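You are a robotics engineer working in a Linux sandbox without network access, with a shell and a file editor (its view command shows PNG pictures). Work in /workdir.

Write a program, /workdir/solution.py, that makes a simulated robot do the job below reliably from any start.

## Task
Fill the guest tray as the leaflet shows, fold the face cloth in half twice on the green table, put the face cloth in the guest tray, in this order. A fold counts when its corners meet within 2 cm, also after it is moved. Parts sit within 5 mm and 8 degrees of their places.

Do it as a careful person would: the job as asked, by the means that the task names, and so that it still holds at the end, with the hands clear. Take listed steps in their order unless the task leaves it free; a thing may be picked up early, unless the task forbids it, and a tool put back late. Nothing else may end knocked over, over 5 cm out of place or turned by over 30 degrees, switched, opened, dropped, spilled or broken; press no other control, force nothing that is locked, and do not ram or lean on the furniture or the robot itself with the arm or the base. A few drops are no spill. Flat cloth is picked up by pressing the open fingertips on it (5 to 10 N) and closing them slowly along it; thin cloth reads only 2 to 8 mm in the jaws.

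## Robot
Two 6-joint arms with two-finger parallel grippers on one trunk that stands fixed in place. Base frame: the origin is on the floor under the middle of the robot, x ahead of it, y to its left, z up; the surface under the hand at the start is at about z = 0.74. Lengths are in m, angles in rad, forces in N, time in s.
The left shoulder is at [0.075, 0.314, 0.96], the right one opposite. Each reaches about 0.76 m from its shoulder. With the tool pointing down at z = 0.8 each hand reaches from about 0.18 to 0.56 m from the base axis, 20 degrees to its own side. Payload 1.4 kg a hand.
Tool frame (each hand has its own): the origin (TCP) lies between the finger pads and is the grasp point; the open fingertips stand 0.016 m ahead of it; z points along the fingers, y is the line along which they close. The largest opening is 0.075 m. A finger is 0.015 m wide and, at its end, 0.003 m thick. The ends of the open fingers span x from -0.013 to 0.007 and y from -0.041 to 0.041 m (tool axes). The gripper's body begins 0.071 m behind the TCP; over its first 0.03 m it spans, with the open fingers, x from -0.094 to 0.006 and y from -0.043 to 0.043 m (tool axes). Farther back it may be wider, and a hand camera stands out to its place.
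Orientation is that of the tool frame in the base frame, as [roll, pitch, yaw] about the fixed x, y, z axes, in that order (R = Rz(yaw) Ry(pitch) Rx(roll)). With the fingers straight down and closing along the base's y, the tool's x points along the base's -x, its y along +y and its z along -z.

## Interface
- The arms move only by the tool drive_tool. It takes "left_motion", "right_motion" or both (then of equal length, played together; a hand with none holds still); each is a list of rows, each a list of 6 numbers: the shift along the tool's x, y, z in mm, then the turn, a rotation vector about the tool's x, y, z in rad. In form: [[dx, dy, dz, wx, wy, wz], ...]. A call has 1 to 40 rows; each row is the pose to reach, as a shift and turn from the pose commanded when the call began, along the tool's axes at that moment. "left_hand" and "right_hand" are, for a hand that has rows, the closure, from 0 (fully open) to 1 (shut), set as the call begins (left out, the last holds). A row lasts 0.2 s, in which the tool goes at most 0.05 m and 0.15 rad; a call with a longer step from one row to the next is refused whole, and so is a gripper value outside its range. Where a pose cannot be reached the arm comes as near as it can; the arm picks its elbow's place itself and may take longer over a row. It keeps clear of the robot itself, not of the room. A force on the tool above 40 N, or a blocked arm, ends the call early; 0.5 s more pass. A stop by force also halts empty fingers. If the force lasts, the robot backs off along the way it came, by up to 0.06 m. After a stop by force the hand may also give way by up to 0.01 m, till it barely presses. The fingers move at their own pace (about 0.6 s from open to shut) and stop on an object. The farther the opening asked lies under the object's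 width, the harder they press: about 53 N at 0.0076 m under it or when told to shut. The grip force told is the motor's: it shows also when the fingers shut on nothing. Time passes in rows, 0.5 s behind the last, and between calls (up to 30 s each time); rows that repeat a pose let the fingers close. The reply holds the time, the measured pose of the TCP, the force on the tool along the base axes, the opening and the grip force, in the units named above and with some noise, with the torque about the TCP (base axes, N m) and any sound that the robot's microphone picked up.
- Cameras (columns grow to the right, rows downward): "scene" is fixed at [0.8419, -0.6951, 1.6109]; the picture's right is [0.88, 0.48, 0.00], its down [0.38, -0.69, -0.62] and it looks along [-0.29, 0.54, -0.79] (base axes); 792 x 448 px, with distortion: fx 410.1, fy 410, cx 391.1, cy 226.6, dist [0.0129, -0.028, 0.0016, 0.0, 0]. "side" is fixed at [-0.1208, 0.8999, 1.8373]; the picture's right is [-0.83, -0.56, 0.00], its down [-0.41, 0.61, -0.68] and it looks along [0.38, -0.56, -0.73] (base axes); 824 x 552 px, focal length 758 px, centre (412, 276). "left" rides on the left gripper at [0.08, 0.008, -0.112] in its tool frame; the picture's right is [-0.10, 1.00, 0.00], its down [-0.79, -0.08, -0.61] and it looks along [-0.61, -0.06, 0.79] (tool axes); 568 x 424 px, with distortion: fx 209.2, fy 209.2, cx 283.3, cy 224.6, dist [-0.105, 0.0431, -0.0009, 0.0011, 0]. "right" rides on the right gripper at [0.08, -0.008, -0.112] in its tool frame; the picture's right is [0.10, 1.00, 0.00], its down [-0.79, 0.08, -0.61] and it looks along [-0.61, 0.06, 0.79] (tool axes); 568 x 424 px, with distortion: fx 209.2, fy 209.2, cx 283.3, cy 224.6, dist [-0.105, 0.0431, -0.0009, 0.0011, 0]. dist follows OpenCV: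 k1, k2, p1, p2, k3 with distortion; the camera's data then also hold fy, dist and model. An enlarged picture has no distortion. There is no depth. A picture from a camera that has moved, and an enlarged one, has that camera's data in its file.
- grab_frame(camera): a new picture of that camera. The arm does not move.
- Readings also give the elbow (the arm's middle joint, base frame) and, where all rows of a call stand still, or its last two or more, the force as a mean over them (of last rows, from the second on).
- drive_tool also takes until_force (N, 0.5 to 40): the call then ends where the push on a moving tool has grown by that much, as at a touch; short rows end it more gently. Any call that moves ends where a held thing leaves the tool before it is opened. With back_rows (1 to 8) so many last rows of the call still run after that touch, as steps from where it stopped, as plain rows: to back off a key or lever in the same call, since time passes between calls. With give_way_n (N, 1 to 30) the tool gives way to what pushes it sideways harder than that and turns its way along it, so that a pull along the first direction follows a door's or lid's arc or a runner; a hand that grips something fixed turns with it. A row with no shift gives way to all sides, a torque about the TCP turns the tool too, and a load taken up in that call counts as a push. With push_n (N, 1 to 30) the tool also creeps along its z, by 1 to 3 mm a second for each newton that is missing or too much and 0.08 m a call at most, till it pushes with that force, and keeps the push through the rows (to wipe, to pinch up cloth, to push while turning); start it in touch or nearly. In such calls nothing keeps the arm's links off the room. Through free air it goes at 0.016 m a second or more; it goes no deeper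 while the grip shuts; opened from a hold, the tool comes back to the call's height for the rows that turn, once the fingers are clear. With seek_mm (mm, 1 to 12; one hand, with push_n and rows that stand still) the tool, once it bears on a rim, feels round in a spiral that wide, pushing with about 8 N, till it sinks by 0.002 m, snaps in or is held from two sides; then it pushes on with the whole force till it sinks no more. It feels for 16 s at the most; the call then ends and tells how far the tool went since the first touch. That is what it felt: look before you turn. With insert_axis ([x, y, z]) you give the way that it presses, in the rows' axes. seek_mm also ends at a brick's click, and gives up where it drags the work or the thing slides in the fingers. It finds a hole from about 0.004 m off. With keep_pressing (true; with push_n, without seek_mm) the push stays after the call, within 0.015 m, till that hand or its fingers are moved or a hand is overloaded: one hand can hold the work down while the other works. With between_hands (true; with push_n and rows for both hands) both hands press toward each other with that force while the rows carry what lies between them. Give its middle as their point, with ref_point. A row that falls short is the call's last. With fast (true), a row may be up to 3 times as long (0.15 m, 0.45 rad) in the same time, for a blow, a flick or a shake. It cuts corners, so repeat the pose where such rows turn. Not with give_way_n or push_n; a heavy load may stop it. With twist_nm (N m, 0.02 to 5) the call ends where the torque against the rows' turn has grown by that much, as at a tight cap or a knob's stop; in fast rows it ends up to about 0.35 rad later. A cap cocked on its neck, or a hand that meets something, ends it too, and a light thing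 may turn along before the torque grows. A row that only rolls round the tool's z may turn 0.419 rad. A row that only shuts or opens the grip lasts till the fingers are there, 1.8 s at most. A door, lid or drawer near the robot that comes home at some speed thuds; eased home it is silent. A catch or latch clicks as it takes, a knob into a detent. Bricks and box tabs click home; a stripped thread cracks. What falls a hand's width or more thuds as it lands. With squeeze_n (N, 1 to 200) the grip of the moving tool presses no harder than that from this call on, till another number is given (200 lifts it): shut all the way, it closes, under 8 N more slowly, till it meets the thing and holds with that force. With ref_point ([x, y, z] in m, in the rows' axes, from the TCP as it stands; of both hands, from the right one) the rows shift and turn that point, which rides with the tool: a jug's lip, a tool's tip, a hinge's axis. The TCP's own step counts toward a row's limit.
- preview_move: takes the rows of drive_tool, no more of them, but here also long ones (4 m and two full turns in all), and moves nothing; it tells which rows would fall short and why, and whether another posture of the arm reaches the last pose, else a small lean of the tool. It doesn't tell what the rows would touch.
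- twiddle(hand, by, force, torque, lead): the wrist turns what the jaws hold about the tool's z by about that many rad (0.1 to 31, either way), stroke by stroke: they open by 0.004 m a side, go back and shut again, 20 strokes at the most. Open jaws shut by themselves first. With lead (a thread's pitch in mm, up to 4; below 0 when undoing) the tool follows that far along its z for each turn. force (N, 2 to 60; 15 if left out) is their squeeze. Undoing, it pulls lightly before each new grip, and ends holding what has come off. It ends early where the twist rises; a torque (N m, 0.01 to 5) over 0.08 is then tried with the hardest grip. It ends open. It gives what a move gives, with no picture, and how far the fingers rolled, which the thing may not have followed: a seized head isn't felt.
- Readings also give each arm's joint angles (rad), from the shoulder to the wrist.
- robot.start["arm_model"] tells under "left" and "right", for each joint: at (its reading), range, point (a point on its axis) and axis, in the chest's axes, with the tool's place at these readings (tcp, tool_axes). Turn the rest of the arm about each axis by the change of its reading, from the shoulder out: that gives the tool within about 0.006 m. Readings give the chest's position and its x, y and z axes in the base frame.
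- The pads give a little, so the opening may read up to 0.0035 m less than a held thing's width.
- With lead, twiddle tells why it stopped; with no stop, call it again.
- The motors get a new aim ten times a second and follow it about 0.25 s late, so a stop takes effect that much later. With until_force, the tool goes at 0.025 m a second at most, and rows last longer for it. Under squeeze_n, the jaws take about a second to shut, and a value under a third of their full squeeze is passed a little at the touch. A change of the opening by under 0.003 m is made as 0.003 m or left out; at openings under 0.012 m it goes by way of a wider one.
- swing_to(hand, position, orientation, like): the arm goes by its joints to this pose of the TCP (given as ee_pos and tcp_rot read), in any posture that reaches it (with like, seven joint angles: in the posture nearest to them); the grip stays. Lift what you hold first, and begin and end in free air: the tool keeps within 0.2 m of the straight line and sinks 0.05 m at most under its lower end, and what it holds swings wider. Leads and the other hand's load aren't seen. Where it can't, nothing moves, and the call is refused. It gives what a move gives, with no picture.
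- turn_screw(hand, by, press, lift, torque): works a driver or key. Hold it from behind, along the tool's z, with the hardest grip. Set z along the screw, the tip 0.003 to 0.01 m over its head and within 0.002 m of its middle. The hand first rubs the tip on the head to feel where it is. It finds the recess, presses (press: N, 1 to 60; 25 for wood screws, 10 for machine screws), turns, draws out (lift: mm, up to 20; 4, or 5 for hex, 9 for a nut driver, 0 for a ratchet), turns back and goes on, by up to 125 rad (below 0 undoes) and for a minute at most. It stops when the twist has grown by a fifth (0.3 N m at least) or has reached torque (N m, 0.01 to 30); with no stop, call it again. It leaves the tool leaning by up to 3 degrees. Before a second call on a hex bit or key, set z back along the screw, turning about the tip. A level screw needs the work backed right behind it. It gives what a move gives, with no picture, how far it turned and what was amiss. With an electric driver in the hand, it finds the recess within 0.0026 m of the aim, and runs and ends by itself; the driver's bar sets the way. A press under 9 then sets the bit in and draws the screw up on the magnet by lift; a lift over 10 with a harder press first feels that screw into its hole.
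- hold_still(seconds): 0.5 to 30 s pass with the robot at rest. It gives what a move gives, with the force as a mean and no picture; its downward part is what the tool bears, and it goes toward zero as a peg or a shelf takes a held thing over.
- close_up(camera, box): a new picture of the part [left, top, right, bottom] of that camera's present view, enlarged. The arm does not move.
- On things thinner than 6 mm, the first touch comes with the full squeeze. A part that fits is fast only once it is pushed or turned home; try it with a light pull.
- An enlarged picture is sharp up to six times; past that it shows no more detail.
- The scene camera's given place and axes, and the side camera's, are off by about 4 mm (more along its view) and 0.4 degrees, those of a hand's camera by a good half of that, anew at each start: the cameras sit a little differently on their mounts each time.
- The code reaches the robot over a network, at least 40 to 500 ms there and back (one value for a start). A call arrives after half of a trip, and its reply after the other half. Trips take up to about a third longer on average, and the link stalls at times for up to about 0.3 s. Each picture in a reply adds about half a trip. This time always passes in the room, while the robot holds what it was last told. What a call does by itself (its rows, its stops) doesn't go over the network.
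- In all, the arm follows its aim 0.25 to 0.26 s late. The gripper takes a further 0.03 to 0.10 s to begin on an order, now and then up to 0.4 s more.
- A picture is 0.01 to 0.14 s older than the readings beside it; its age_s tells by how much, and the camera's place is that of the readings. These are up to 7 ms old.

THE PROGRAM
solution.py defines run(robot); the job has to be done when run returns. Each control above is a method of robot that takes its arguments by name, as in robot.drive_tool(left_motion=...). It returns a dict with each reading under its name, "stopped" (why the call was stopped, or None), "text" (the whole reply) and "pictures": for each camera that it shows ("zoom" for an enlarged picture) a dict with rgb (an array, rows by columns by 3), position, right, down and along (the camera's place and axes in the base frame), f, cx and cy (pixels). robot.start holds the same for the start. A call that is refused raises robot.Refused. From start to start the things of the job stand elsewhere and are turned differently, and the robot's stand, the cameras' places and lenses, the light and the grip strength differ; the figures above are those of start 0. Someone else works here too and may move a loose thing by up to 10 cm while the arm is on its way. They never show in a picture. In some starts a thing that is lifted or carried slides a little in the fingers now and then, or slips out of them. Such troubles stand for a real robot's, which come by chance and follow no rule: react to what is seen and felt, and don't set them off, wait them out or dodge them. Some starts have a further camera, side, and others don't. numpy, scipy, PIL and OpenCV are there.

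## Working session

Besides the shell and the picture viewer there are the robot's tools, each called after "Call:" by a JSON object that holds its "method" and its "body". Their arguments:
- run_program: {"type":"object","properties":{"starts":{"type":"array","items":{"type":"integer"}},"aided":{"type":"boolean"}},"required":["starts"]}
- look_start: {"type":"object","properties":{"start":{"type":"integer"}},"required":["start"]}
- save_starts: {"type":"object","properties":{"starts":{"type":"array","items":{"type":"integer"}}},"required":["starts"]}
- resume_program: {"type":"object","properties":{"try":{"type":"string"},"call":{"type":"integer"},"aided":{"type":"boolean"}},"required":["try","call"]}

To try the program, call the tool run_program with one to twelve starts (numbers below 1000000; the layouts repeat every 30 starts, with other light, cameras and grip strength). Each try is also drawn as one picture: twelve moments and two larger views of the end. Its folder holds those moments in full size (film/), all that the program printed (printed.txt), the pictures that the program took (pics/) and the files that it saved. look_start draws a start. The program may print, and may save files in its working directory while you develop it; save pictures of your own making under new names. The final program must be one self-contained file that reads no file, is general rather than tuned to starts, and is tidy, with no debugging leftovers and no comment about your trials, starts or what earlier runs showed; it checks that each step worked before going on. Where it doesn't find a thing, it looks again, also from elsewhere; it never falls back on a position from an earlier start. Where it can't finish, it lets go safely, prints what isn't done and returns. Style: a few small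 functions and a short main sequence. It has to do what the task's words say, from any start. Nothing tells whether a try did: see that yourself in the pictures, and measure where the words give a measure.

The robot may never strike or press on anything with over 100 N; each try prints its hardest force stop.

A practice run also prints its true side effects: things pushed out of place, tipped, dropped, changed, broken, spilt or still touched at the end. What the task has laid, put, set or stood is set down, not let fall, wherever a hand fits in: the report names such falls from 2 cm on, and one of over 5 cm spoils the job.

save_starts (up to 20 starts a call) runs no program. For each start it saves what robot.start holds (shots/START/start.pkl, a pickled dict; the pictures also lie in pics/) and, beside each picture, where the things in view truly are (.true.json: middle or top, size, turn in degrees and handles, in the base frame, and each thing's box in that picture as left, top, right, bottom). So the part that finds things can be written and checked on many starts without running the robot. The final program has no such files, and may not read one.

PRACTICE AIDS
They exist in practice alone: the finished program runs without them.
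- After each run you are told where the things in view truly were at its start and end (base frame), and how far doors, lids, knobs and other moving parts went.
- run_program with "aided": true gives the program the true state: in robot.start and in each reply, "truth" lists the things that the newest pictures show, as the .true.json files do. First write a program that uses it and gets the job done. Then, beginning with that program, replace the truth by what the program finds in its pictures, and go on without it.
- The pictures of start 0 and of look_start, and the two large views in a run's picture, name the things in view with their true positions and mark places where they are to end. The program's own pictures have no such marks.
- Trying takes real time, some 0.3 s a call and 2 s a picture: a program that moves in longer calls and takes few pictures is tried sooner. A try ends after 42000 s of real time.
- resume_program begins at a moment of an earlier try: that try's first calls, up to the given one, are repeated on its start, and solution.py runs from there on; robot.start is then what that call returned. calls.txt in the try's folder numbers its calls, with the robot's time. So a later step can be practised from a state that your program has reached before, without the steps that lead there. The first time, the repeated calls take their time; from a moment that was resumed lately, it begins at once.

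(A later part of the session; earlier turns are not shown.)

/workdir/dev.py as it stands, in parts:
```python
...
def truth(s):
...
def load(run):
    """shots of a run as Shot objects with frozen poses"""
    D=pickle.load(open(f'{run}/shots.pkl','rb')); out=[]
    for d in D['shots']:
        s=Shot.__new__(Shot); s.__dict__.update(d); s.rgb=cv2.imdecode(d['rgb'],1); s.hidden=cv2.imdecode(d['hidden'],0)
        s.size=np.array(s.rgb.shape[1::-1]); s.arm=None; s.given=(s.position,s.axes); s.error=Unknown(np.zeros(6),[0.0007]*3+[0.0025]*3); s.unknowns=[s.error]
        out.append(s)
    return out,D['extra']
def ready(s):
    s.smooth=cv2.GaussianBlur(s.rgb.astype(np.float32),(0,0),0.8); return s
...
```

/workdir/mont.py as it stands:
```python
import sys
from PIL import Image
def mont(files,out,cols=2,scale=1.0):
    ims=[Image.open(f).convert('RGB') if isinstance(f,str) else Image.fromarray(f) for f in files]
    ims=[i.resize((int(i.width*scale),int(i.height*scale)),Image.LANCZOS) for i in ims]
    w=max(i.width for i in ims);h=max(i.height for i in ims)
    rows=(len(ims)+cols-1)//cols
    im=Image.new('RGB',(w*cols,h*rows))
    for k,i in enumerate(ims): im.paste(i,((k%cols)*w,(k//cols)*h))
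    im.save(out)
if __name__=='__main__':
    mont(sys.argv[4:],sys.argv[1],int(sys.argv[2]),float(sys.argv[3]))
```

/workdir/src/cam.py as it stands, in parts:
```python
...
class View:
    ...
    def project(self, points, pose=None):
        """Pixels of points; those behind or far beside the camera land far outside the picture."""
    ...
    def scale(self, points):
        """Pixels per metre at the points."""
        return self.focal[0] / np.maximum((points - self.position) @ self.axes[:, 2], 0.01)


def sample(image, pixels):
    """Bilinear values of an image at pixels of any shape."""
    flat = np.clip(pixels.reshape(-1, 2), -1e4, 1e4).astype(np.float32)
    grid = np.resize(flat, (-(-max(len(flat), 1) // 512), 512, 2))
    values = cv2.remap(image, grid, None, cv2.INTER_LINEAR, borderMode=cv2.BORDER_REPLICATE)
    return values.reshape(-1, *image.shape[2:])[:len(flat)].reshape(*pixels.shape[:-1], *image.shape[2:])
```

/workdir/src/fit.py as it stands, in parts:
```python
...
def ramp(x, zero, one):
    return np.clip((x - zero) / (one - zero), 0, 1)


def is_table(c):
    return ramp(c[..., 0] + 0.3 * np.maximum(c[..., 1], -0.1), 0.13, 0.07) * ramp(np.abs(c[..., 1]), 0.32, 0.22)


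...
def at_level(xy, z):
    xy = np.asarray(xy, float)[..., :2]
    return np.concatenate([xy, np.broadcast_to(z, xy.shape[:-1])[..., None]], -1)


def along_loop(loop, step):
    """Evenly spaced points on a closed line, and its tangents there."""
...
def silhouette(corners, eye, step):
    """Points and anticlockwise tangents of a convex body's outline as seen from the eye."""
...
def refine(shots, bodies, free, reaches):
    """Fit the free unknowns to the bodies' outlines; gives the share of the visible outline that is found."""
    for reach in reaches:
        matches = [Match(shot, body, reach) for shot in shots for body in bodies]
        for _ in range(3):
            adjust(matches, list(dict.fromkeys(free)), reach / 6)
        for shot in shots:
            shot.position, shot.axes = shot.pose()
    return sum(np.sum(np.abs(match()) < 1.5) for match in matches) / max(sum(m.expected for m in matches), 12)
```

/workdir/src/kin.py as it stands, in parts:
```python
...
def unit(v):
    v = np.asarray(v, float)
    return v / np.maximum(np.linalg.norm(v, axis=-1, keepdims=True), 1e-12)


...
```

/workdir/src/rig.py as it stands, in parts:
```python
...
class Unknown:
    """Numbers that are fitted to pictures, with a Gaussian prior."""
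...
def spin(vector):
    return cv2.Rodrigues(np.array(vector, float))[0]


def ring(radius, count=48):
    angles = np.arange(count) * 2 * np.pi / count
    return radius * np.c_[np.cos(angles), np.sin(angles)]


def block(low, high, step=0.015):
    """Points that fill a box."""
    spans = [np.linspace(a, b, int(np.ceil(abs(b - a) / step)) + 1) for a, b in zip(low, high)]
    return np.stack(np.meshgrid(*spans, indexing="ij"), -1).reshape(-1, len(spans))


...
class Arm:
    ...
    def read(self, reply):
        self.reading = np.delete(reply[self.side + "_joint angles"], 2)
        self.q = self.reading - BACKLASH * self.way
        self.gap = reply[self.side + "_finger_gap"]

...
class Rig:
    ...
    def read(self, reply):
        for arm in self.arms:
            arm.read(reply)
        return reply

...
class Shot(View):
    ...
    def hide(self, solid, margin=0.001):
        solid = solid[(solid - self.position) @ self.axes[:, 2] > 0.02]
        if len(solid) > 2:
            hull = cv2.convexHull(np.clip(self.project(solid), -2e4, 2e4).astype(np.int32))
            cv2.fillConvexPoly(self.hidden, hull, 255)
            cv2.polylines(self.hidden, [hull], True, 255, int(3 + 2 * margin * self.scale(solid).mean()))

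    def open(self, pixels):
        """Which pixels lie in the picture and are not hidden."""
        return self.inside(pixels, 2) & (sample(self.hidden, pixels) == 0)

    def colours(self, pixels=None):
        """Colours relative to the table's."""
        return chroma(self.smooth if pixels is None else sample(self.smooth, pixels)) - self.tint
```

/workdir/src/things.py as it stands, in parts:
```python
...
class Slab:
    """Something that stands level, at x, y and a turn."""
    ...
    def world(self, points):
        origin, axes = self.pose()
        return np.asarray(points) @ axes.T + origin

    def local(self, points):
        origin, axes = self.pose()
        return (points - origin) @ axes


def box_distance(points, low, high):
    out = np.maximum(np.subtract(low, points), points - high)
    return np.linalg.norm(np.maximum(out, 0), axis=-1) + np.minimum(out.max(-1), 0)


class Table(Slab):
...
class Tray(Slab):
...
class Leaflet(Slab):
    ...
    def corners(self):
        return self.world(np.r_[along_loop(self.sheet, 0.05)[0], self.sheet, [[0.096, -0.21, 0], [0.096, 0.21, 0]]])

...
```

View /workdir/v/parts.png

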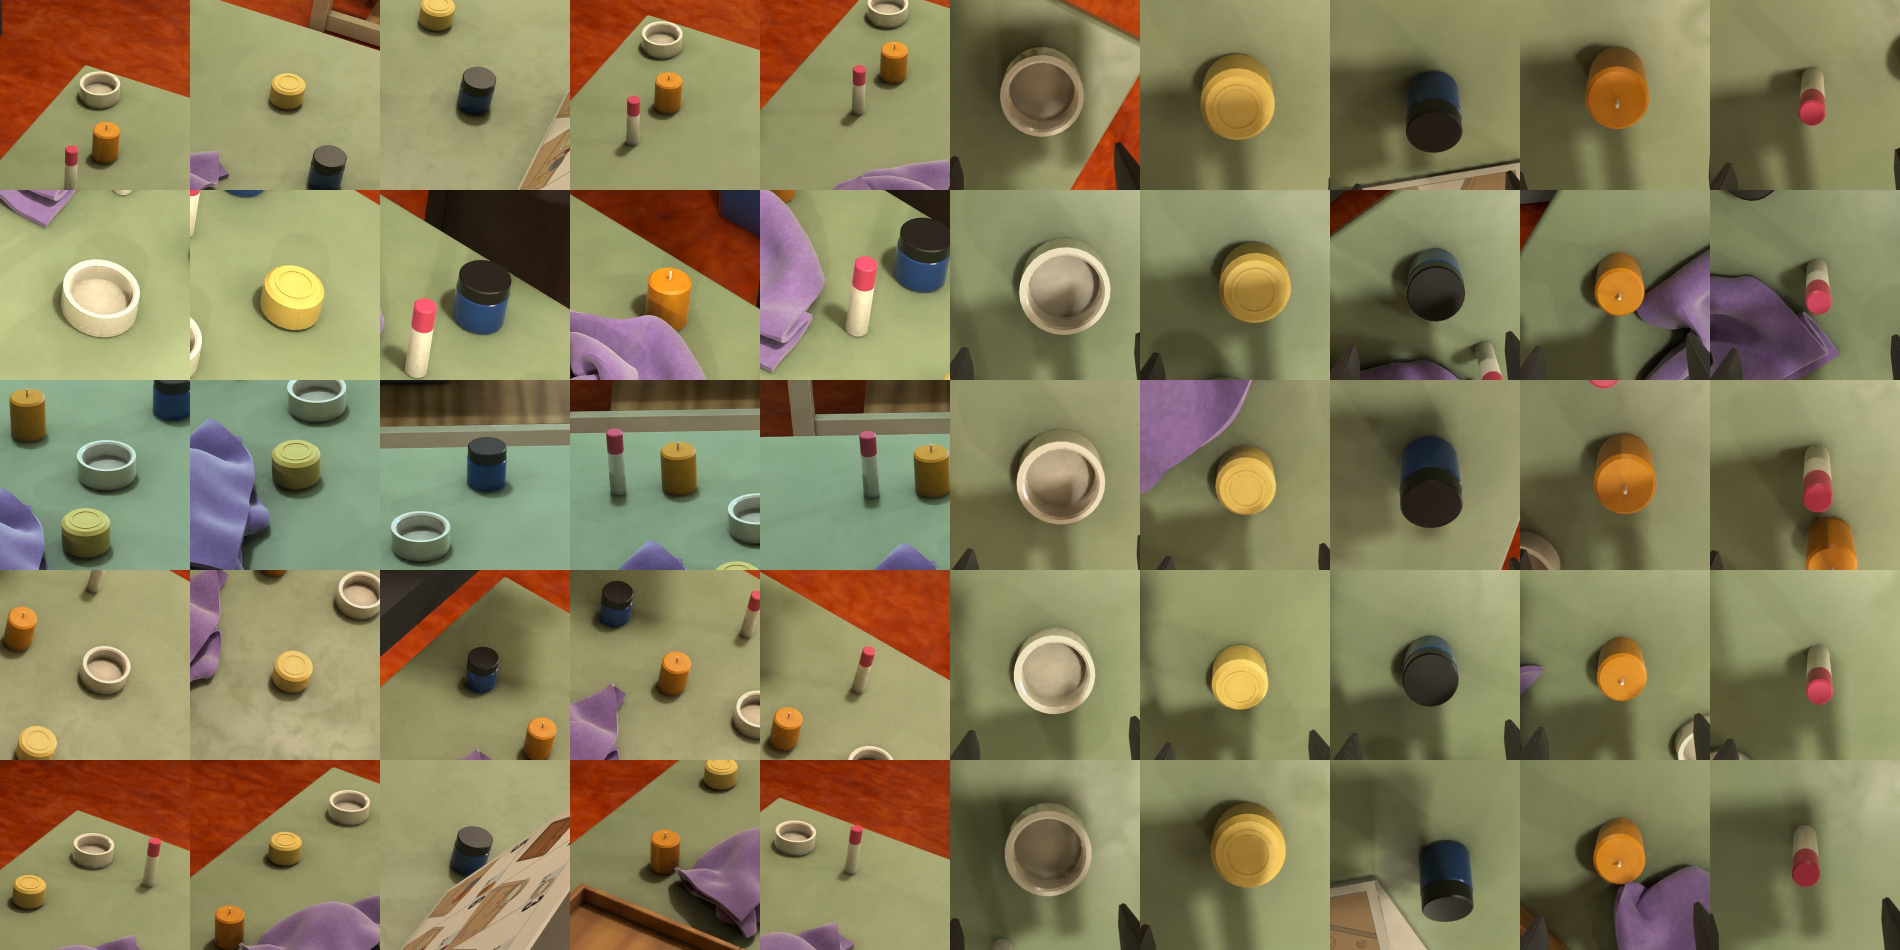

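```bash
cd /workdir && cat > /tmp/a.py <<'E'
exec(open('dev.py').read())
shots,ex=load('runs/009_start3')
row=[]
for n in ('dish','soap','pot','candle','balm'):
    k=[x for x in shots if x.note==n and x.cam=='scene'][0]
    im=k.rgb; h,w=im.shape[:2]; im=im[h//2-90:h//2+150,w//2-100:w//2+140]; row.append(cv2.resize(im,(380,380),interpolation=cv2.INTER_CUBIC))
row2=[]
for n in ('dish','soap','pot','candle','balm'):
    k=[x for x in shots if x.note==n and x.cam=='left'][0]
    im=k.rgb; h,w=im.shape[:2]; im=im[h//2-120:h//2+130,w//2-90:w//2+160]; row2.append(cv2.resize(im,(380,380),interpolation=cv2.INTER_CUBIC))
cv2.imwrite('v/parts.png',np.vstack([np.hstack(row),np.hstack(row2)])[:,:,::-1])
print(json.dumps([t for t in shots[0].truth],indent=None)[:3500])
E
python3 /tmp/a.py
```

```text
[{"name": "guest tray", "centre": [0.475, -0.27, 0.753], "size": [0.216, 0.32, 0.026], "yaw": 176.0, "tilt": 0, "foot_top_z": [0.74, 0.766]}, {"name": "round soap dish", "centre": [0.513, 0.249, 0.751], "size": [0.056, 0.056, 0.022], "yaw": -104.0, "tilt": 0, "foot_top_z": [0.74, 0.762]}, {"name": "round honey soap", "centre": [0.409, 0.286, 0.754], "size": [0.043, 0.043, 0.028], "yaw": -87.0, "tilt": 0, "foot_top_z": [0.74, 0.768]}, {"name": "hand salve pot", "centre": [0.323, 0.177, 0.761], "size": [0.04, 0.04, 0.042], "yaw": -53.0, "tilt": 0, "foot_top_z": [0.74, 0.782]}, {"name": "votive candle", "centre": [0.33, 0.036, 0.765], "size": [0.035, 0.035, 0.05], "yaw": 67.0, "tilt": 0, "foot_top_z": [0.74, 0.79]}, {"name": "lip balm tube", "centre": [0.404, 0.182, 0.773], "size": [0.016, 0.016, 0.066], "yaw": -85.0, "tilt": 0, "foot_top_z": [0.74, 0.806]}, {"name": "face cloth", "centre": [0.453, 0.048, 0.758], "corners": [[0.483, 0.17, 0.743], [0.397, 0.141, 0.75], [0.359, 0.026, 0.743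], [0.515, -0.065, 0.747]], "top_z": 0.799, "own_corners": [[0.495, 0.029, 0.743], [0.515, -0.065, 0.747], [0.402, 0.035, 0.743], [0.483, 0.17, 0.743]], "lies_open": 0.31}, {"name": "green table", "top": [0.61, -0.05, 0.74], "size": [0.88, 0.68], "yaw": -90.0}, {"name": "guest tray", "top": [0.478, -0.218, 0.746], "size": [0.2, 0.2], "yaw": 176.0}]
```

View /workdir/v/parts.png

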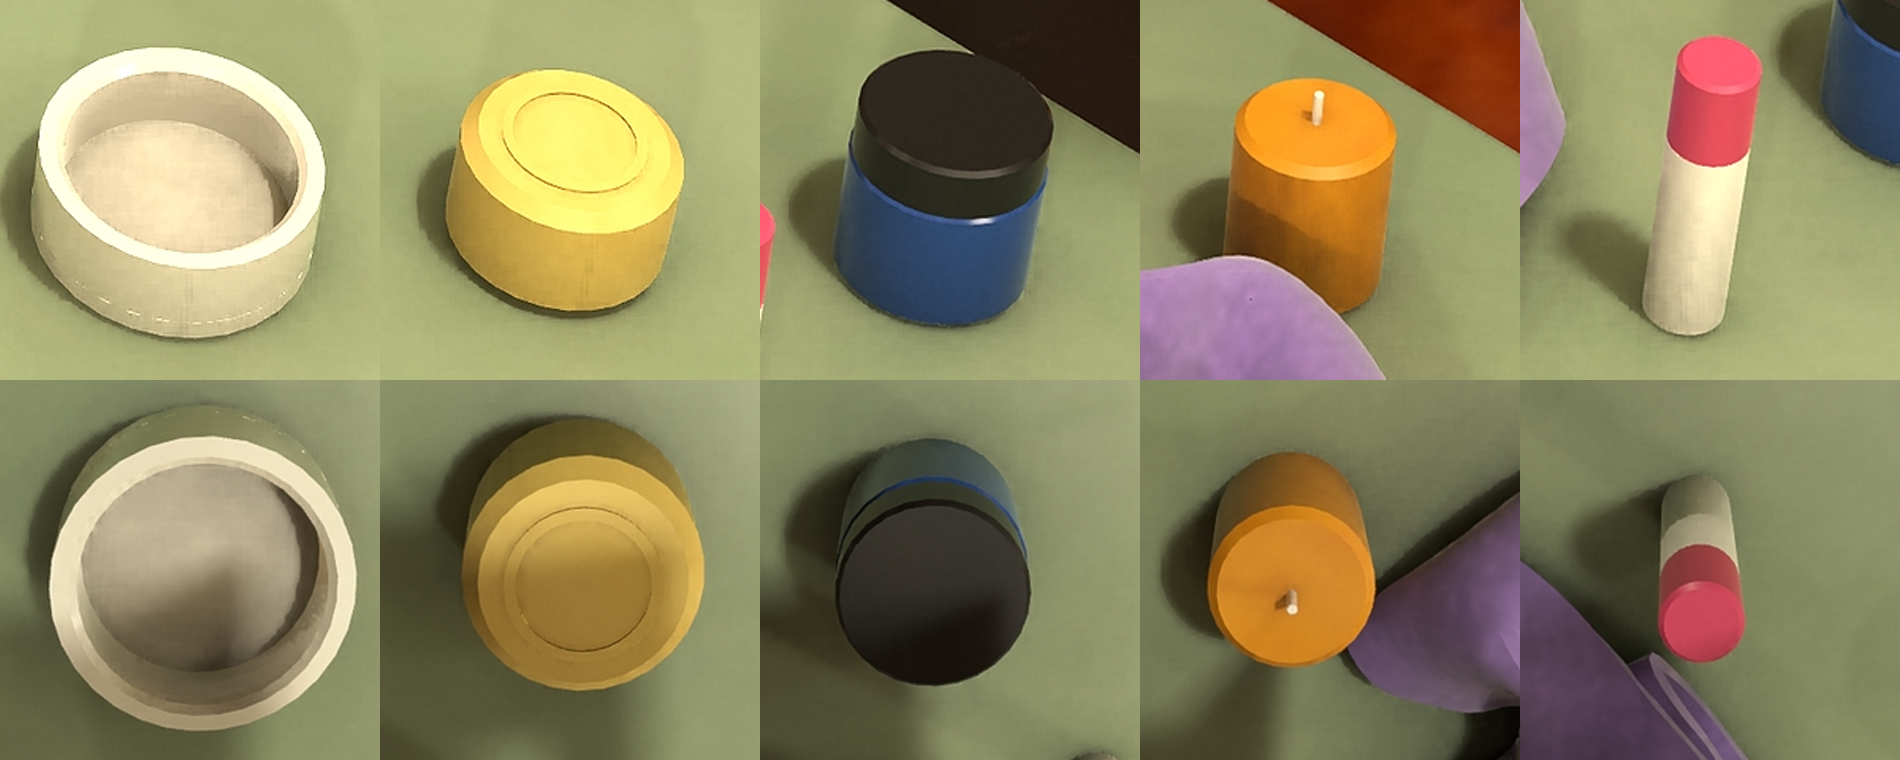

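```bash
cd /workdir && cat > /tmp/a.py <<'E'
exec(open('dev.py').read())
PROF={'dish':([(28,0),(28,22)],[(28,22),(23.7,22)],[]),
'soap':([(18.5,0),(21.5,3),(21.5,25),(18.5,28)],[(18.5,28)],[(21.5,25)]),
'pot':([(19,0),(20,1),(20,29),(19.5,41),(18.5,42)],[],[(19.5,30)]),
'candle':([(17.5,0),(17.5,42),(15.5,44)],[(15.5,44)],[(17.5,42)]),
'balm':([(8,0),(8,65),(7,66)],[],[(8,46)])}
class P(Slab):
    def __init__(s,n,c):
        s.n=n; s.place=Unknown([c[0],c[1],0],[.02,.02,1e-6])
    def outlines(s,eye):
        prof,top,side=[np.array(x)/1000 for x in PROF[s.n]]
        C=np.concatenate([at_level(ring(r),z) for r,z in prof])
        one=lambda i,o: 1+0*i[...,0]
        out=[(*silhouette(C,eye,.002),lambda i,o: is_table(o)*(1-is_table(i)*(s.n not in ('dish','balm'))))]
        for r,z in top: out.append((*along_loop(at_level(ring(r),z),.002),one))
        for r,z in side:
            p,t=along_loop(at_level(ring(r),z),.002); k=np.sum((eye-p)[:,:2]*p[:,:2],1)>0; out.append((p[k],t[k],one))
        return out[:s.k]
stats={}
ims=[]
for s in (3,0,4,9,11,14,18,20):
    shots,ex=load(f'runs/009_start{s}'); T=truth(s); d=ex['tray'][:2]-T['tray']['c'][:2]
    for cam in ('scene','left'):
      row=[]
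      for n in PROF:
        k=[x for x in shots if x.note==n and x.cam==cam]
        if not k: continue
        k=ready(k[0]); p=P(n,T[n]['c'][:2]+d); p.k=1; refine([k],[p],[p.place],(16,8,4)); p.k=9; sh=refine([k],[p],[p.place],(3,2))
        prof=np.array(PROF[n][0])/1000; r,h=prof[:,0].max(),prof[:,1].max()
        e=unit(p.local(k.position)*[1,1,0])
        for name,pt in (('top',[0.6*r if n!='dish' else .026,0,h]),('hi',e*r+[0,0,.82*h]),('lo',e*r+[0,0,.35*h]))+((('in',[0,0,.012]),) if n=='dish' else ()):
            stats.setdefault((n,name),[]).append(k.colours(k.project(p.world([pt])))[0])
        if s==3:
            u=k.project(p.world([0,0,h/2])).round().astype(int); im=cv2.getRectSubPix(k.rgb,(221,221),tuple(u.astype(float))); Z=3
            im=cv2.resize(im,None,fx=Z,fy=Z,interpolation=cv2.INTER_CUBIC)
            for Q,_,_ in p.outlines(p.local(k.position)):
                for v in (k.project(p.world(Q))-u+110+.5)*Z-.5: cv2.circle(im,tuple(v.round().astype(int)),1,(0,255,255) if n!='dish' else (255,0,0),-1)
            row.append(im)
      if row: ims+=row
for k,v in stats.items():
    v=np.array(v); print(k,'min',v.min(0).round(2),'med',np.median(v,0).round(2),'max',v.max(0).round(2))
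cv2.imwrite('v/parts.png',np.vstack([np.hstack(ims[:3]),np.hstack([ims[3],ims[4],ims[5]])])[:,:,::-1])
E
python3 /tmp/a.py
```

```text
('dish', 'top') min [0.01 0.07 0.  ] med [0.09 0.17 0.37] max [0.14 0.27 0.54]
('dish', 'hi') min [ 0.04 -0.13 -0.61] med [ 0.07  0.   -0.15] max [0.1  0.14 0.37]
('dish', 'lo') min [ 0.02 -0.13 -0.78] med [ 0.07 -0.01 -0.19] max [0.11 0.1  0.2 ]
('dish', 'in') min [ 0.09  0.08 -0.01] med [0.11 0.11 0.14] max [0.15 0.15 0.3 ]
('soap', 'top') min [ 0.07 -0.51 -0.59] med [ 0.22 -0.36  0.16] max [ 0.3  -0.25  0.26]
('soap', 'hi') min [ 0.17 -0.76 -0.8 ] med [ 0.21 -0.47 -0.56] max [ 0.26 -0.41 -0.01]
('soap', 'lo') min [ 0.15 -0.62 -0.89] med [ 0.21 -0.42 -0.63] max [ 0.23 -0.3  -0.1 ]
('pot', 'top') min [ 0.08  0.02 -1.88] med [ 0.12  0.16 -1.26] max [ 0.23  0.21 -0.41]
('pot', 'hi') min [-0.13 -0.15 -1.68] med [-0.01 -0.04 -1.49] max [ 0.07  0.59 -0.81]
('pot', 'lo') min [-0.33  0.17 -1.58] med [-0.22  0.44 -1.24] max [-0.07  0.73 -0.56]
('candle', 'top') min [ 0.38 -1.07 -0.75] med [ 0.46 -0.77 -0.03] max [ 0.56 -0.46  0.04]
('candle', 'hi') min [ 0.33 -1.1  -1.01] med [ 0.46 -0.95 -0.74] max [ 0.54 -0.42 -0.25]
('candle', 'lo') min [ 0.27 -1.19 -1.18] med [ 0.45 -0.83 -0.81] max [ 0.52 -0.38 -0.42]
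('balm', 'top') min [ 0.81  0.4  -1.34] med [ 0.99  0.49 -0.59] max [ 1.12  0.56 -0.42]
('balm', 'hi') min [ 0.63  0.17 -1.44] med [ 0.87  0.3  -0.97] max [ 1.03  0.49 -0.58]
('balm', 'lo') min [ 0.04 -0.07 -0.6 ] med [ 0.08  0.01 -0.33] max [0.1  0.15 0.22]
```

View /workdir/v/parts.png

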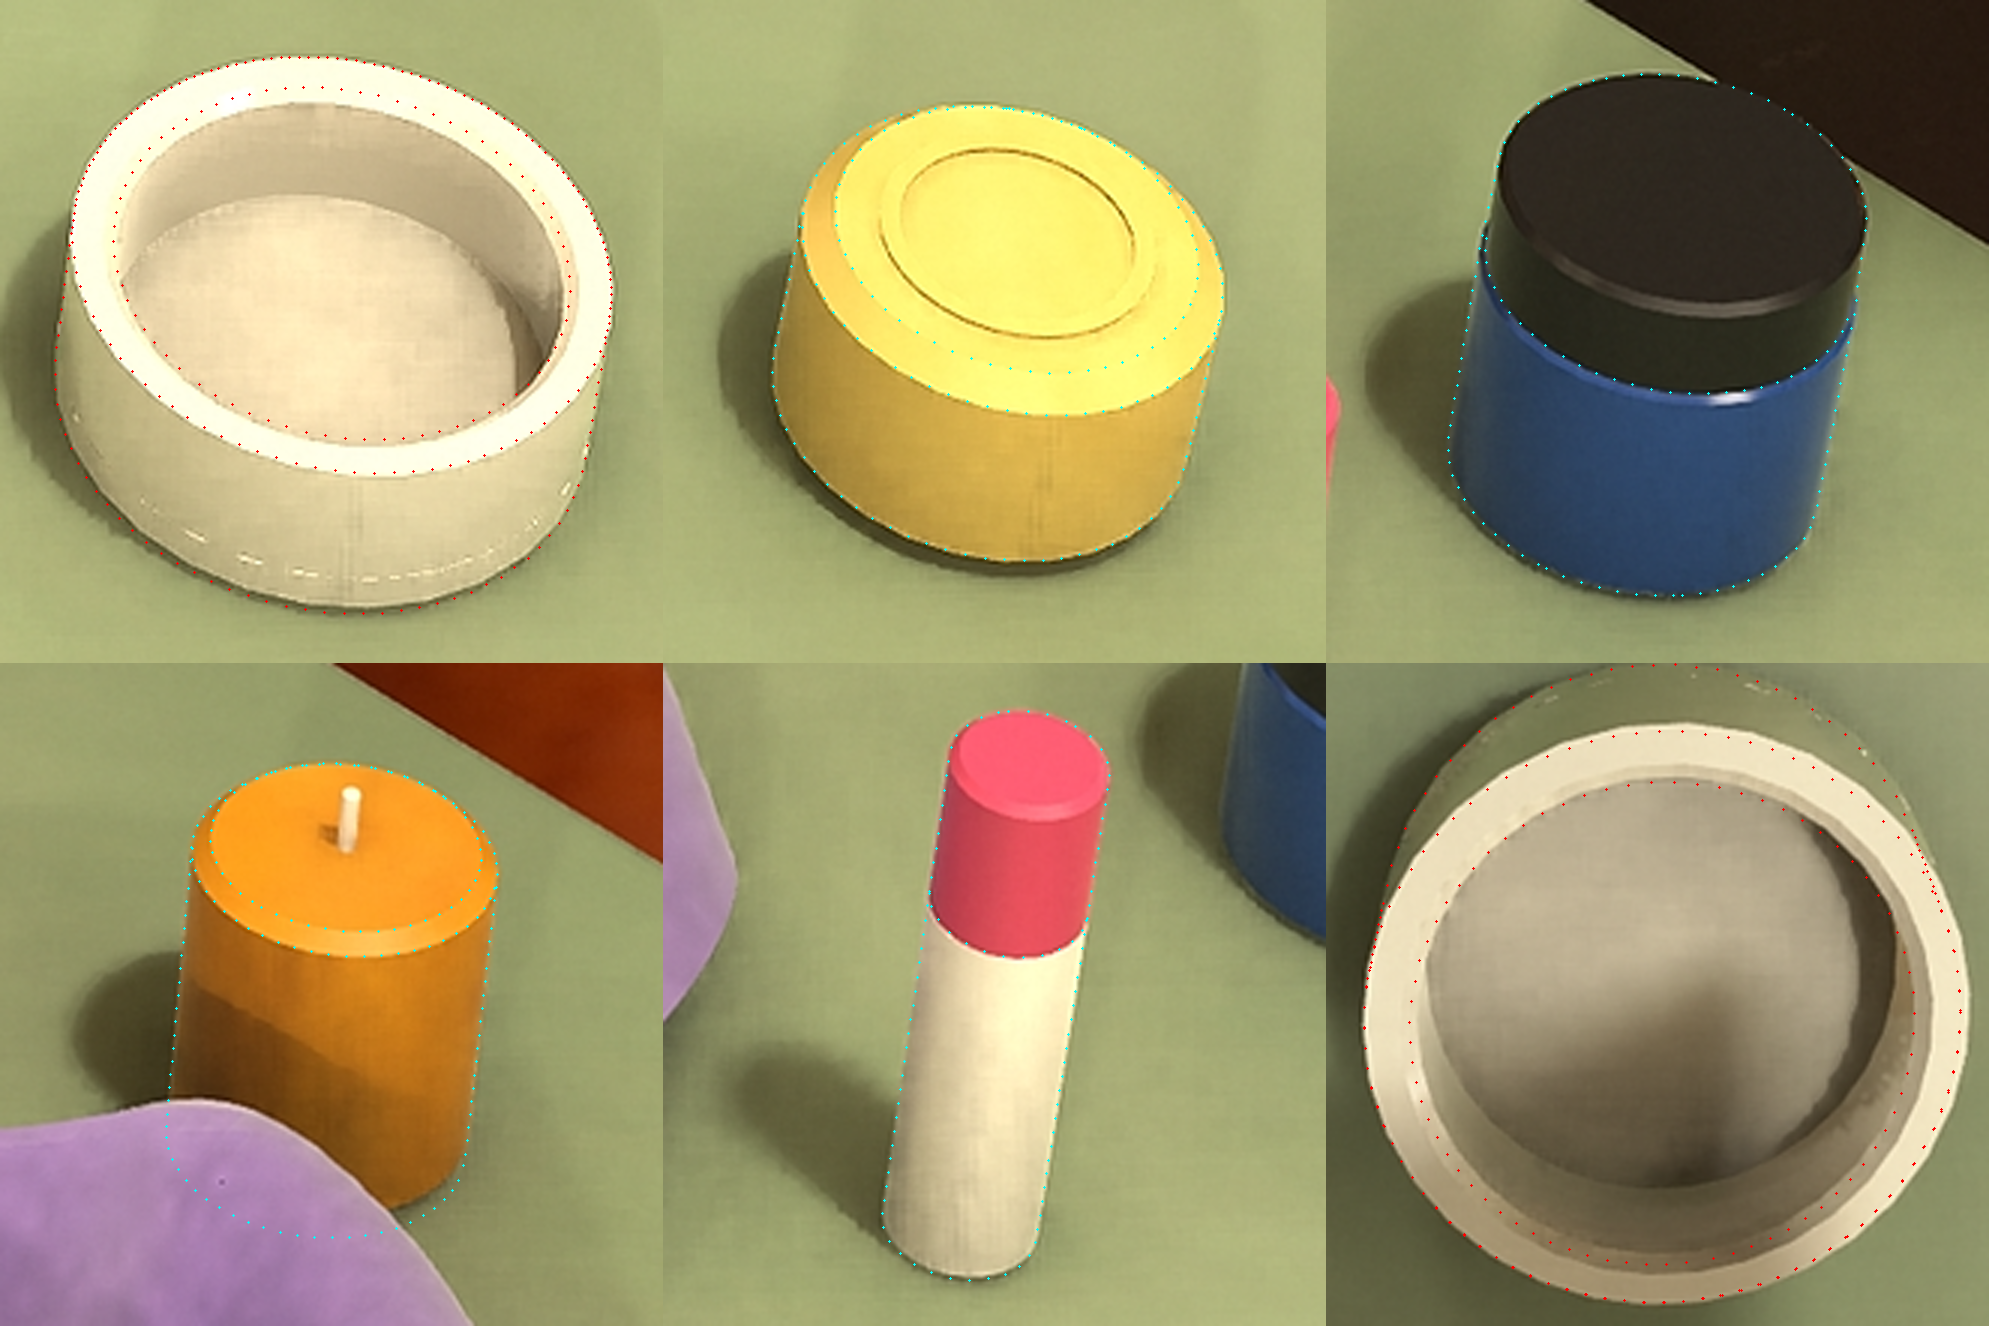

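```bash
cd /workdir && cat > src/parts.py <<'E'


# ----------------------------------------------------------------- the parts

def is_white(c):
    return band(c[..., 0], 0.03, 0.07, 0.18, 0.25) * band(c[..., 1], 0.0, 0.07, 0.3, 0.38) * ramp(c[..., 2], -0.8, -0.4)


def is_pale(c):
    return band(c[..., 0], 0.01, 0.05, 0.22, 0.3) * band(c[..., 1], -0.25, -0.15, 0.3, 0.38) * ramp(c[..., 2], -1.1, -0.7)


def is_yellow(c):
    return band(c[..., 0], 0.03, 0.1, 0.32, 0.4) * ramp(c[..., 1] + 1.1 * c[..., 0], 0, -0.06) * ramp(c[..., 1], -0.17, -0.27)


def is_orange(c):
    return ramp(c[..., 0], 0.28, 0.36) * ramp(c[..., 1] + 1.1 * c[..., 0], 0.03, -0.08)


def is_blue(c):
    return ramp(c[..., 0], 0.05, -0.05) * ramp(c[..., 1] - c[..., 0], 0.15, 0.3)


def is_black(c):
    return band(c[..., 0], 0.02, 0.07, 0.24, 0.3) * band(c[..., 1], -0.06, 0.02, 0.28, 0.38) * ramp(c[..., 2], -0.25, -0.6)


def is_red(c):
    return ramp(c[..., 0], 0.5, 0.65) * ramp(c[..., 1], -0.02, 0.1) * ramp(c[..., 0] - c[..., 1], 0.1, 0.25)


class Part:
    """A round part. Its outline and its sharp circles are (radius, height) in mm; its origin is its foot."""

    def __init__(self, name, profile, circles, foot, head, border, grip):
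        self.name, self.foot, self.head, self.border, self.grip = name, foot, head, border / 1000, grip / 1000
        self.radius, self.height = np.max(profile, 0) / 1000
        self.corners = np.concatenate([at_level(ring(r), z) for r, z in profile]) / 1000
        self.circles = [along_loop(at_level(ring(r), z) / 1000, 0.002) for r, z in circles]
        self.frame, self.stowed = None, False

    def put(self, origin, axes, spread=(0.01, 0.01, 0.0005, 0.003, 0.003, 1e-4)):
        self.frame, self.place = (np.array(origin), axes), Unknown(np.zeros(6), spread)

    def pose(self):
        origin, axes = self.frame
        turned = spin(self.place.value[3:]) @ axes
        return origin + self.place.value[:3] + (axes - turned)[:, 2] * self.grip, turned

    world, local = Slab.world, Slab.local

    def middle(self):
        return self.world([0, 0, self.height / 2])

    def paint(self, heights, colours):
        """How well colours suit the part at these heights."""
        return np.where(heights > self.border, self.head(colours), self.foot(colours))

    def outlines(self, eye):
        def fringe(inner, outer):
            return self.paint(points[:, 2:], inner) * (1 - 0.7 * self.paint(points[:, 2:], outer))

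        def crease(inner, outer):
            return np.maximum(self.head(inner), self.head(outer))
        points, tangents = silhouette(self.corners, eye, 0.002)
        lines = [(points, tangents, fringe)]
        for p, t in self.circles:
            facing = np.sum(unit(eye - p)[:, :2] * unit(p[:, :2]), 1) > 0.1
            lines.append((p[facing], t[facing], crease))
        return lines

    def clearance(self, points):
        p = self.local(points)
        return box_distance(np.stack([np.hypot(p[..., 0], p[..., 1]), p[..., 2]], -1), (-1, 0), (self.radius, self.height))


def make_parts():
    """The parts in the leaflet's order."""
    return [Part("dish", [(26.5, 0), (28, 1.5), (28, 22)], [(28, 22)], is_pale, is_white, 15, 16),
            Part("soap", [(18.5, 0), (21.5, 3), (21.5, 25), (18.5, 28)], [(21.5, 25)], is_yellow, is_yellow, 14, 19),
            Part("pot", [(18.5, 0), (20, 1.5), (20, 29), (19.5, 41), (18.5, 42)], [(19.5, 41)], is_blue, is_black, 30, 26),
            Part("candle", [(16, 0), (17.5, 1.5), (17.5, 42), (15.5, 44)], [(17.5, 42)], is_orange, is_orange, 22, 28),
            Part("balm", [(7, 0), (8, 1), (8, 65), (7, 66)], [(8, 46)], is_pale, is_red, 46, 44)]


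def likeness(part, shots, origins, axes):
    """How much the shots look like the part at each origin: its colours inside its outline, and not around it."""
    total, weight = 0, 0.3
    for shot in shots:
        colours = shot.colours()
        sight = unit(origins - shot.position)[:, None]
        aside = part.radius * unit(np.cross(sight, axes[:, 2] + 1e-3))
        for paint, height, share in ((part.head, 0.92, 0.7), (part.foot, 0.0, 0.3)):
            image = paint(colours).astype(np.float32)
            offsets = np.r_[ring(0.7, 8), [[1.5, 0], [-1.5, 0]]]
            pixels = shot.project(origins[:, None] + height * part.height * axes[:, 2] + offsets[:, :1] * aside
                                  + offsets[:, 1:] * np.cross(aside, axes[:, 2]))
            values, seen = sample(image, pixels), shot.open(pixels).all(1)
            total = total + share * seen * (values[:, :8].mean(1) - 0.8 * values[:, 8:].mean(1))
            weight = weight + share * seen
    return total / weight


def fit_part(part, shots, reach):
    """Fit a part to its outline, from as far off as reach; gives the best share of it that a shot shows."""
    shots = [shot for shot in shots if shot.open(shot.project(part.world(part.corners))).mean() > 0.4]
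    if not shots:
        return 0
    shots = sorted(shots, key=lambda shot: -shot.scale(part.middle()))[:3]
    first = max(reach * shots[0].scale(part.middle()), 3)
    refine(shots, [part], [part.place], np.geomspace(first, 2.5, 2 + int(np.log2(first / 2.5))))
    return max(refine([shot], [part], [], (2,)) for shot in shots)
E
python3 - <<'E'
import re
p='/workdir/src/fit.py'; s=open(p).read()
s=s.replace('''def is_table(c):''','''def band(x, a, b, c, d):
    return ramp(x, a, b) * ramp(x, d, c)


def is_table(c):''')
s=s.replace("        for _ in range(3):\n            adjust","        for _ in range(3 if free else 0):\n            adjust")
open(p,'w').write(s)
E
echo "kin cam rig fit things parts survey" > src/ORDER
cat > /tmp/a.py <<'E'
exec(open('dev.py').read())
for s in (0,3,4,9,11,14,18,20):
    shots,ex=load(f'runs/009_start{s}'); T=truth(s); d=ex['tray'][:2]-T['tray']['c'][:2]
    table=Table(ex['table']); leaf=Leaflet(ex['leaflet']); tray=Tray(ex['tray'])
    half=ready(shots[18]); half.hide(leaf.corners(),.005)
    grid=table.world(at_level(block(-table.size/2,table.size/2,.006),0)); grid=grid[leaf.clearance(grid)>0]
    for label,use in (('scene',[half]),('all',[half,ready(shots[2]),ready(shots[9]),ready(shots[10])]),('hand',[ready(shots[2])])):
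      out=[]; t=time.time()
      for p in make_parts():
        L=likeness(p,use,grid,np.eye(3)); k=L.argmax(); far=np.linalg.norm(grid[:,:2]-T[p.name]['c'][:2],axis=1)>.04
        p.put(grid[k],np.eye(3)); sh=fit_part(p,use,.008); e=np.linalg.norm(p.pose()[0][:2]-T[p.name]['c'][:2]-d)
        p.put(grid[far][L[far].argmax()],np.eye(3)); sh2=fit_part(p,use,.008)
        out.append(f'{p.name} {L[~far].max():.2f}/{L[far].max():.2f} sh {sh:.2f}/{sh2:.2f} e{e*1000:.0f}')
      print(s,label,' | '.join(out),round(time.time()-t,1))
E
python3 /tmp/a.py
```

```text
0 scene dish 0.73/0.33 sh 0.92/0.43 e5 | soap 0.77/0.27 sh 0.93/0.13 e3 | pot 0.53/0.23 sh 0.89/0.18 e1 | candle 0.69/0.54 sh 0.97/0.36 e2 | balm 0.71/0.23 sh 0.91/0.18 e3 0.4
0 all dish 0.82/0.38 sh 0.93/0.55 e6 | soap 0.75/0.27 sh 0.94/0.15 e3 | pot 0.71/0.47 sh 0.89/0.17 e1 | candle 0.45/0.16 sh 0.97/0.22 e2 | balm 0.65/0.39 sh 0.92/0.09 e2 1.1
0 hand dish 0.67/0.20 sh 0.39/0.10 e3 | soap 0.54/0.21 sh 0.45/0.41 e20 | pot 0.00/0.15 sh 0.13/0.13 e265 | candle 0.43/0.22 sh 0.33/0.11 e17 | balm 0.63/0.44 sh 0.76/0.14 e2 0.3
3 scene dish 0.74/0.35 sh 0.73/0.24 e2 | soap 0.45/0.37 sh 0.45/0.13 e19 | pot 0.77/0.19 sh 0.92/0.12 e2 | candle 0.57/0.39 sh 0.78/0.33 e2 | balm 0.74/0.43 sh 0.90/0.31 e2 0.3
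3 all dish 0.74/0.28 sh 0.98/0.54 e2 | soap 0.49/0.19 sh 0.86/0.07 e2 | pot 0.78/0.18 sh 0.92/0.20 e2 | candle 0.60/0.16 sh 0.97/0.37 e0 | balm 0.77/0.27 sh 0.90/0.19 e2 1.1
3 hand dish 0.07/0.25 sh 0.11/0.11 e112 | soap 0.68/0.17 sh 0.85/0.13 e2 | pot 0.62/0.16 sh 0.67/0.06 e2 | candle 0.75/0.22 sh 0.96/0.24 e1 | balm 0.62/0.25 sh 0.82/0.08 e1 0.4
4 scene dish 0.60/0.32 sh 0.83/0.34 e2 | soap 0.77/0.53 sh 0.93/0.39 e1 | pot 0.71/0.25 sh 0.92/0.32 e1 | candle 0.71/0.54 sh 0.92/0.30 e2 | balm 0.68/0.23 sh 0.84/0.20 e2 0.4
4 all dish 0.60/0.38 sh 0.83/0.42 e3 | soap 0.75/0.19 sh 0.93/0.15 e0 | pot 0.83/0.21 sh 0.92/0.35 e0 | candle 0.48/0.18 sh 0.94/0.30 e1 | balm 0.60/0.35 sh 0.87/0.14 e1 1.1
4 hand dish 0.13/0.29 sh 0.11/0.11 e306 | soap 0.77/0.16 sh 0.93/0.13 e0 | pot 0.75/0.16 sh 0.89/0.10 e1 | candle 0.42/0.25 sh 0.32/0.20 e10 | balm 0.55/0.46 sh 0.85/0.22 e0 0.3
9 scene dish 0.60/0.30 sh 0.85/0.32 e0 | soap 0.69/0.33 sh 0.96/0.40 e1 | pot 0.77/0.27 sh 0.91/0.17 e2 | candle 0.63/0.52 sh 0.90/0.25 e3 | balm 0.73/0.23 sh 0.94/0.21 e2 0.4
9 all dish 0.60/0.33 sh 0.89/0.23 e5 | soap 0.63/0.23 sh 0.96/0.26 e1 | pot 0.85/0.22 sh 0.92/0.15 e1 | candle 0.49/0.52 sh 0.25/0.25 e69 | balm 0.61/0.18 sh 0.94/0.04 e1 1.1
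9 hand dish 0.00/0.30 sh 0.06/0.06 e333 | soap 0.49/0.39 sh 0.28/0.33 e19 | pot 0.75/0.14 sh 0.92/0.11 e3 | candle 0.35/0.21 sh 0.33/0.26 e17 | balm 0.63/0.24 sh 0.86/0.04 e2 0.3
11 scene dish 0.75/0.25 sh 0.89/0.13 e2 | soap 0.77/0.37 sh 0.98/0.35 e1 | pot 0.74/0.21 sh 0.92/0.12 e2 | candle 0.73/0.54 sh 0.98/0.40 e3 | balm 0.71/0.17 sh 0.82/0.04 e2 0.4
11 all dish 0.84/0.56 sh 0.87/0.40 e5 | soap 0.91/0.12 sh 0.98/0.04 e1 | pot 0.74/0.31 sh 0.92/0.23 e2 | candle 0.46/0.41 sh 0.98/0.20 e2 | balm 0.60/0.27 sh 0.88/0.30 e2 1.1
11 hand dish 0.00/0.23 sh 0.20/0.20 e272 | soap 0.77/0.21 sh 0.76/0.16 e2 | pot 0.76/0.28 sh 0.92/0.15 e2 | candle 0.20/0.25 sh 0.17/0.17 e497 | balm 0.65/0.26 sh 0.89/0.31 e2 0.3
14 scene dish 0.52/0.16 sh 0.63/0.07 e5 | soap 0.60/0.32 sh 0.94/0.25 e1 | pot 0.67/0.20 sh 0.92/0.25 e1 | candle 0.59/0.32 sh 0.94/0.16 e0 | balm 0.68/0.16 sh 0.93/0.19 e1 0.3
14 all dish 0.72/0.33 sh 0.92/0.26 e5 | soap 0.76/0.18 sh 0.94/0.12 e1 | pot 0.78/0.18 sh 0.92/0.18 e1 | candle 0.61/0.28 sh 0.98/0.25 e1 | balm 0.68/0.20 sh 0.93/0.19 e1 1.2
14 hand dish 0.76/0.25 sh 0.95/0.25 e1 | soap 0.00/0.15 sh 0.04/0.04 e178 | pot 0.57/0.25 sh 0.61/0.10 e1 | candle 0.73/0.13 sh 0.98/0.06 e1 | balm 0.57/0.39 sh 0.85/0.25 e1 0.3
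18 scene dish 0.56/0.19 sh 0.33/0.15 e6 | soap 0.77/0.54 sh 0.97/0.42 e2 | pot 0.77/0.26 sh 0.92/0.24 e1 | candle 0.57/0.54 sh 0.46/0.28 e16 | balm 0.71/0.28 sh 0.93/0.12 e2 0.4
18 all dish 0.53/0.28 sh 0.59/0.27 e3 | soap 0.68/0.23 sh 0.97/0.41 e1 | pot 0.77/0.20 sh 0.92/0.26 e1 | candle 0.68/0.12 sh 0.99/0.28 e1 | balm 0.68/0.21 sh 0.93/0.22 e1 1.2
18 hand dish 0.22/0.26 sh 0.19/0.19 e183 | soap 0.00/0.13 sh 0.16/0.16 e665 | pot 0.00/0.31 sh 0.27/0.27 e312 | candle 0.00/0.18 sh 0.09/0.09 e519 | balm 0.57/0.32 sh 0.75/0.06 e1 0.3
20 scene dish 0.68/0.38 sh 0.87/0.46 e2 | soap 0.77/0.34 sh 0.94/0.41 e2 | pot 0.37/0.22 sh 0.92/0.27 e2 | candle 0.68/0.49 sh 0.84/0.19 e2 | balm 0.72/0.23 sh 0.89/0.22 e3 0.3
20 all dish 0.78/0.28 sh 0.87/0.16 e2 | soap 0.57/0.17 sh 0.93/0.26 e2 | pot 0.70/0.26 sh 0.92/0.19 e1 | candle 0.79/0.22 sh 0.95/0.33 e1 | balm 0.56/0.38 sh 0.90/0.18 e2 1.1
20 hand dish 0.71/0.23 sh 0.47/0.08 e7 | soap 0.35/0.21 sh 0.32/0.04 e9 | pot 0.00/0.31 sh 0.22/0.22 e350 | candle 0.66/0.20 sh 0.94/0.20 e2 | balm 0.49/0.37 sh 0.53/0.23 e10 0.3
```

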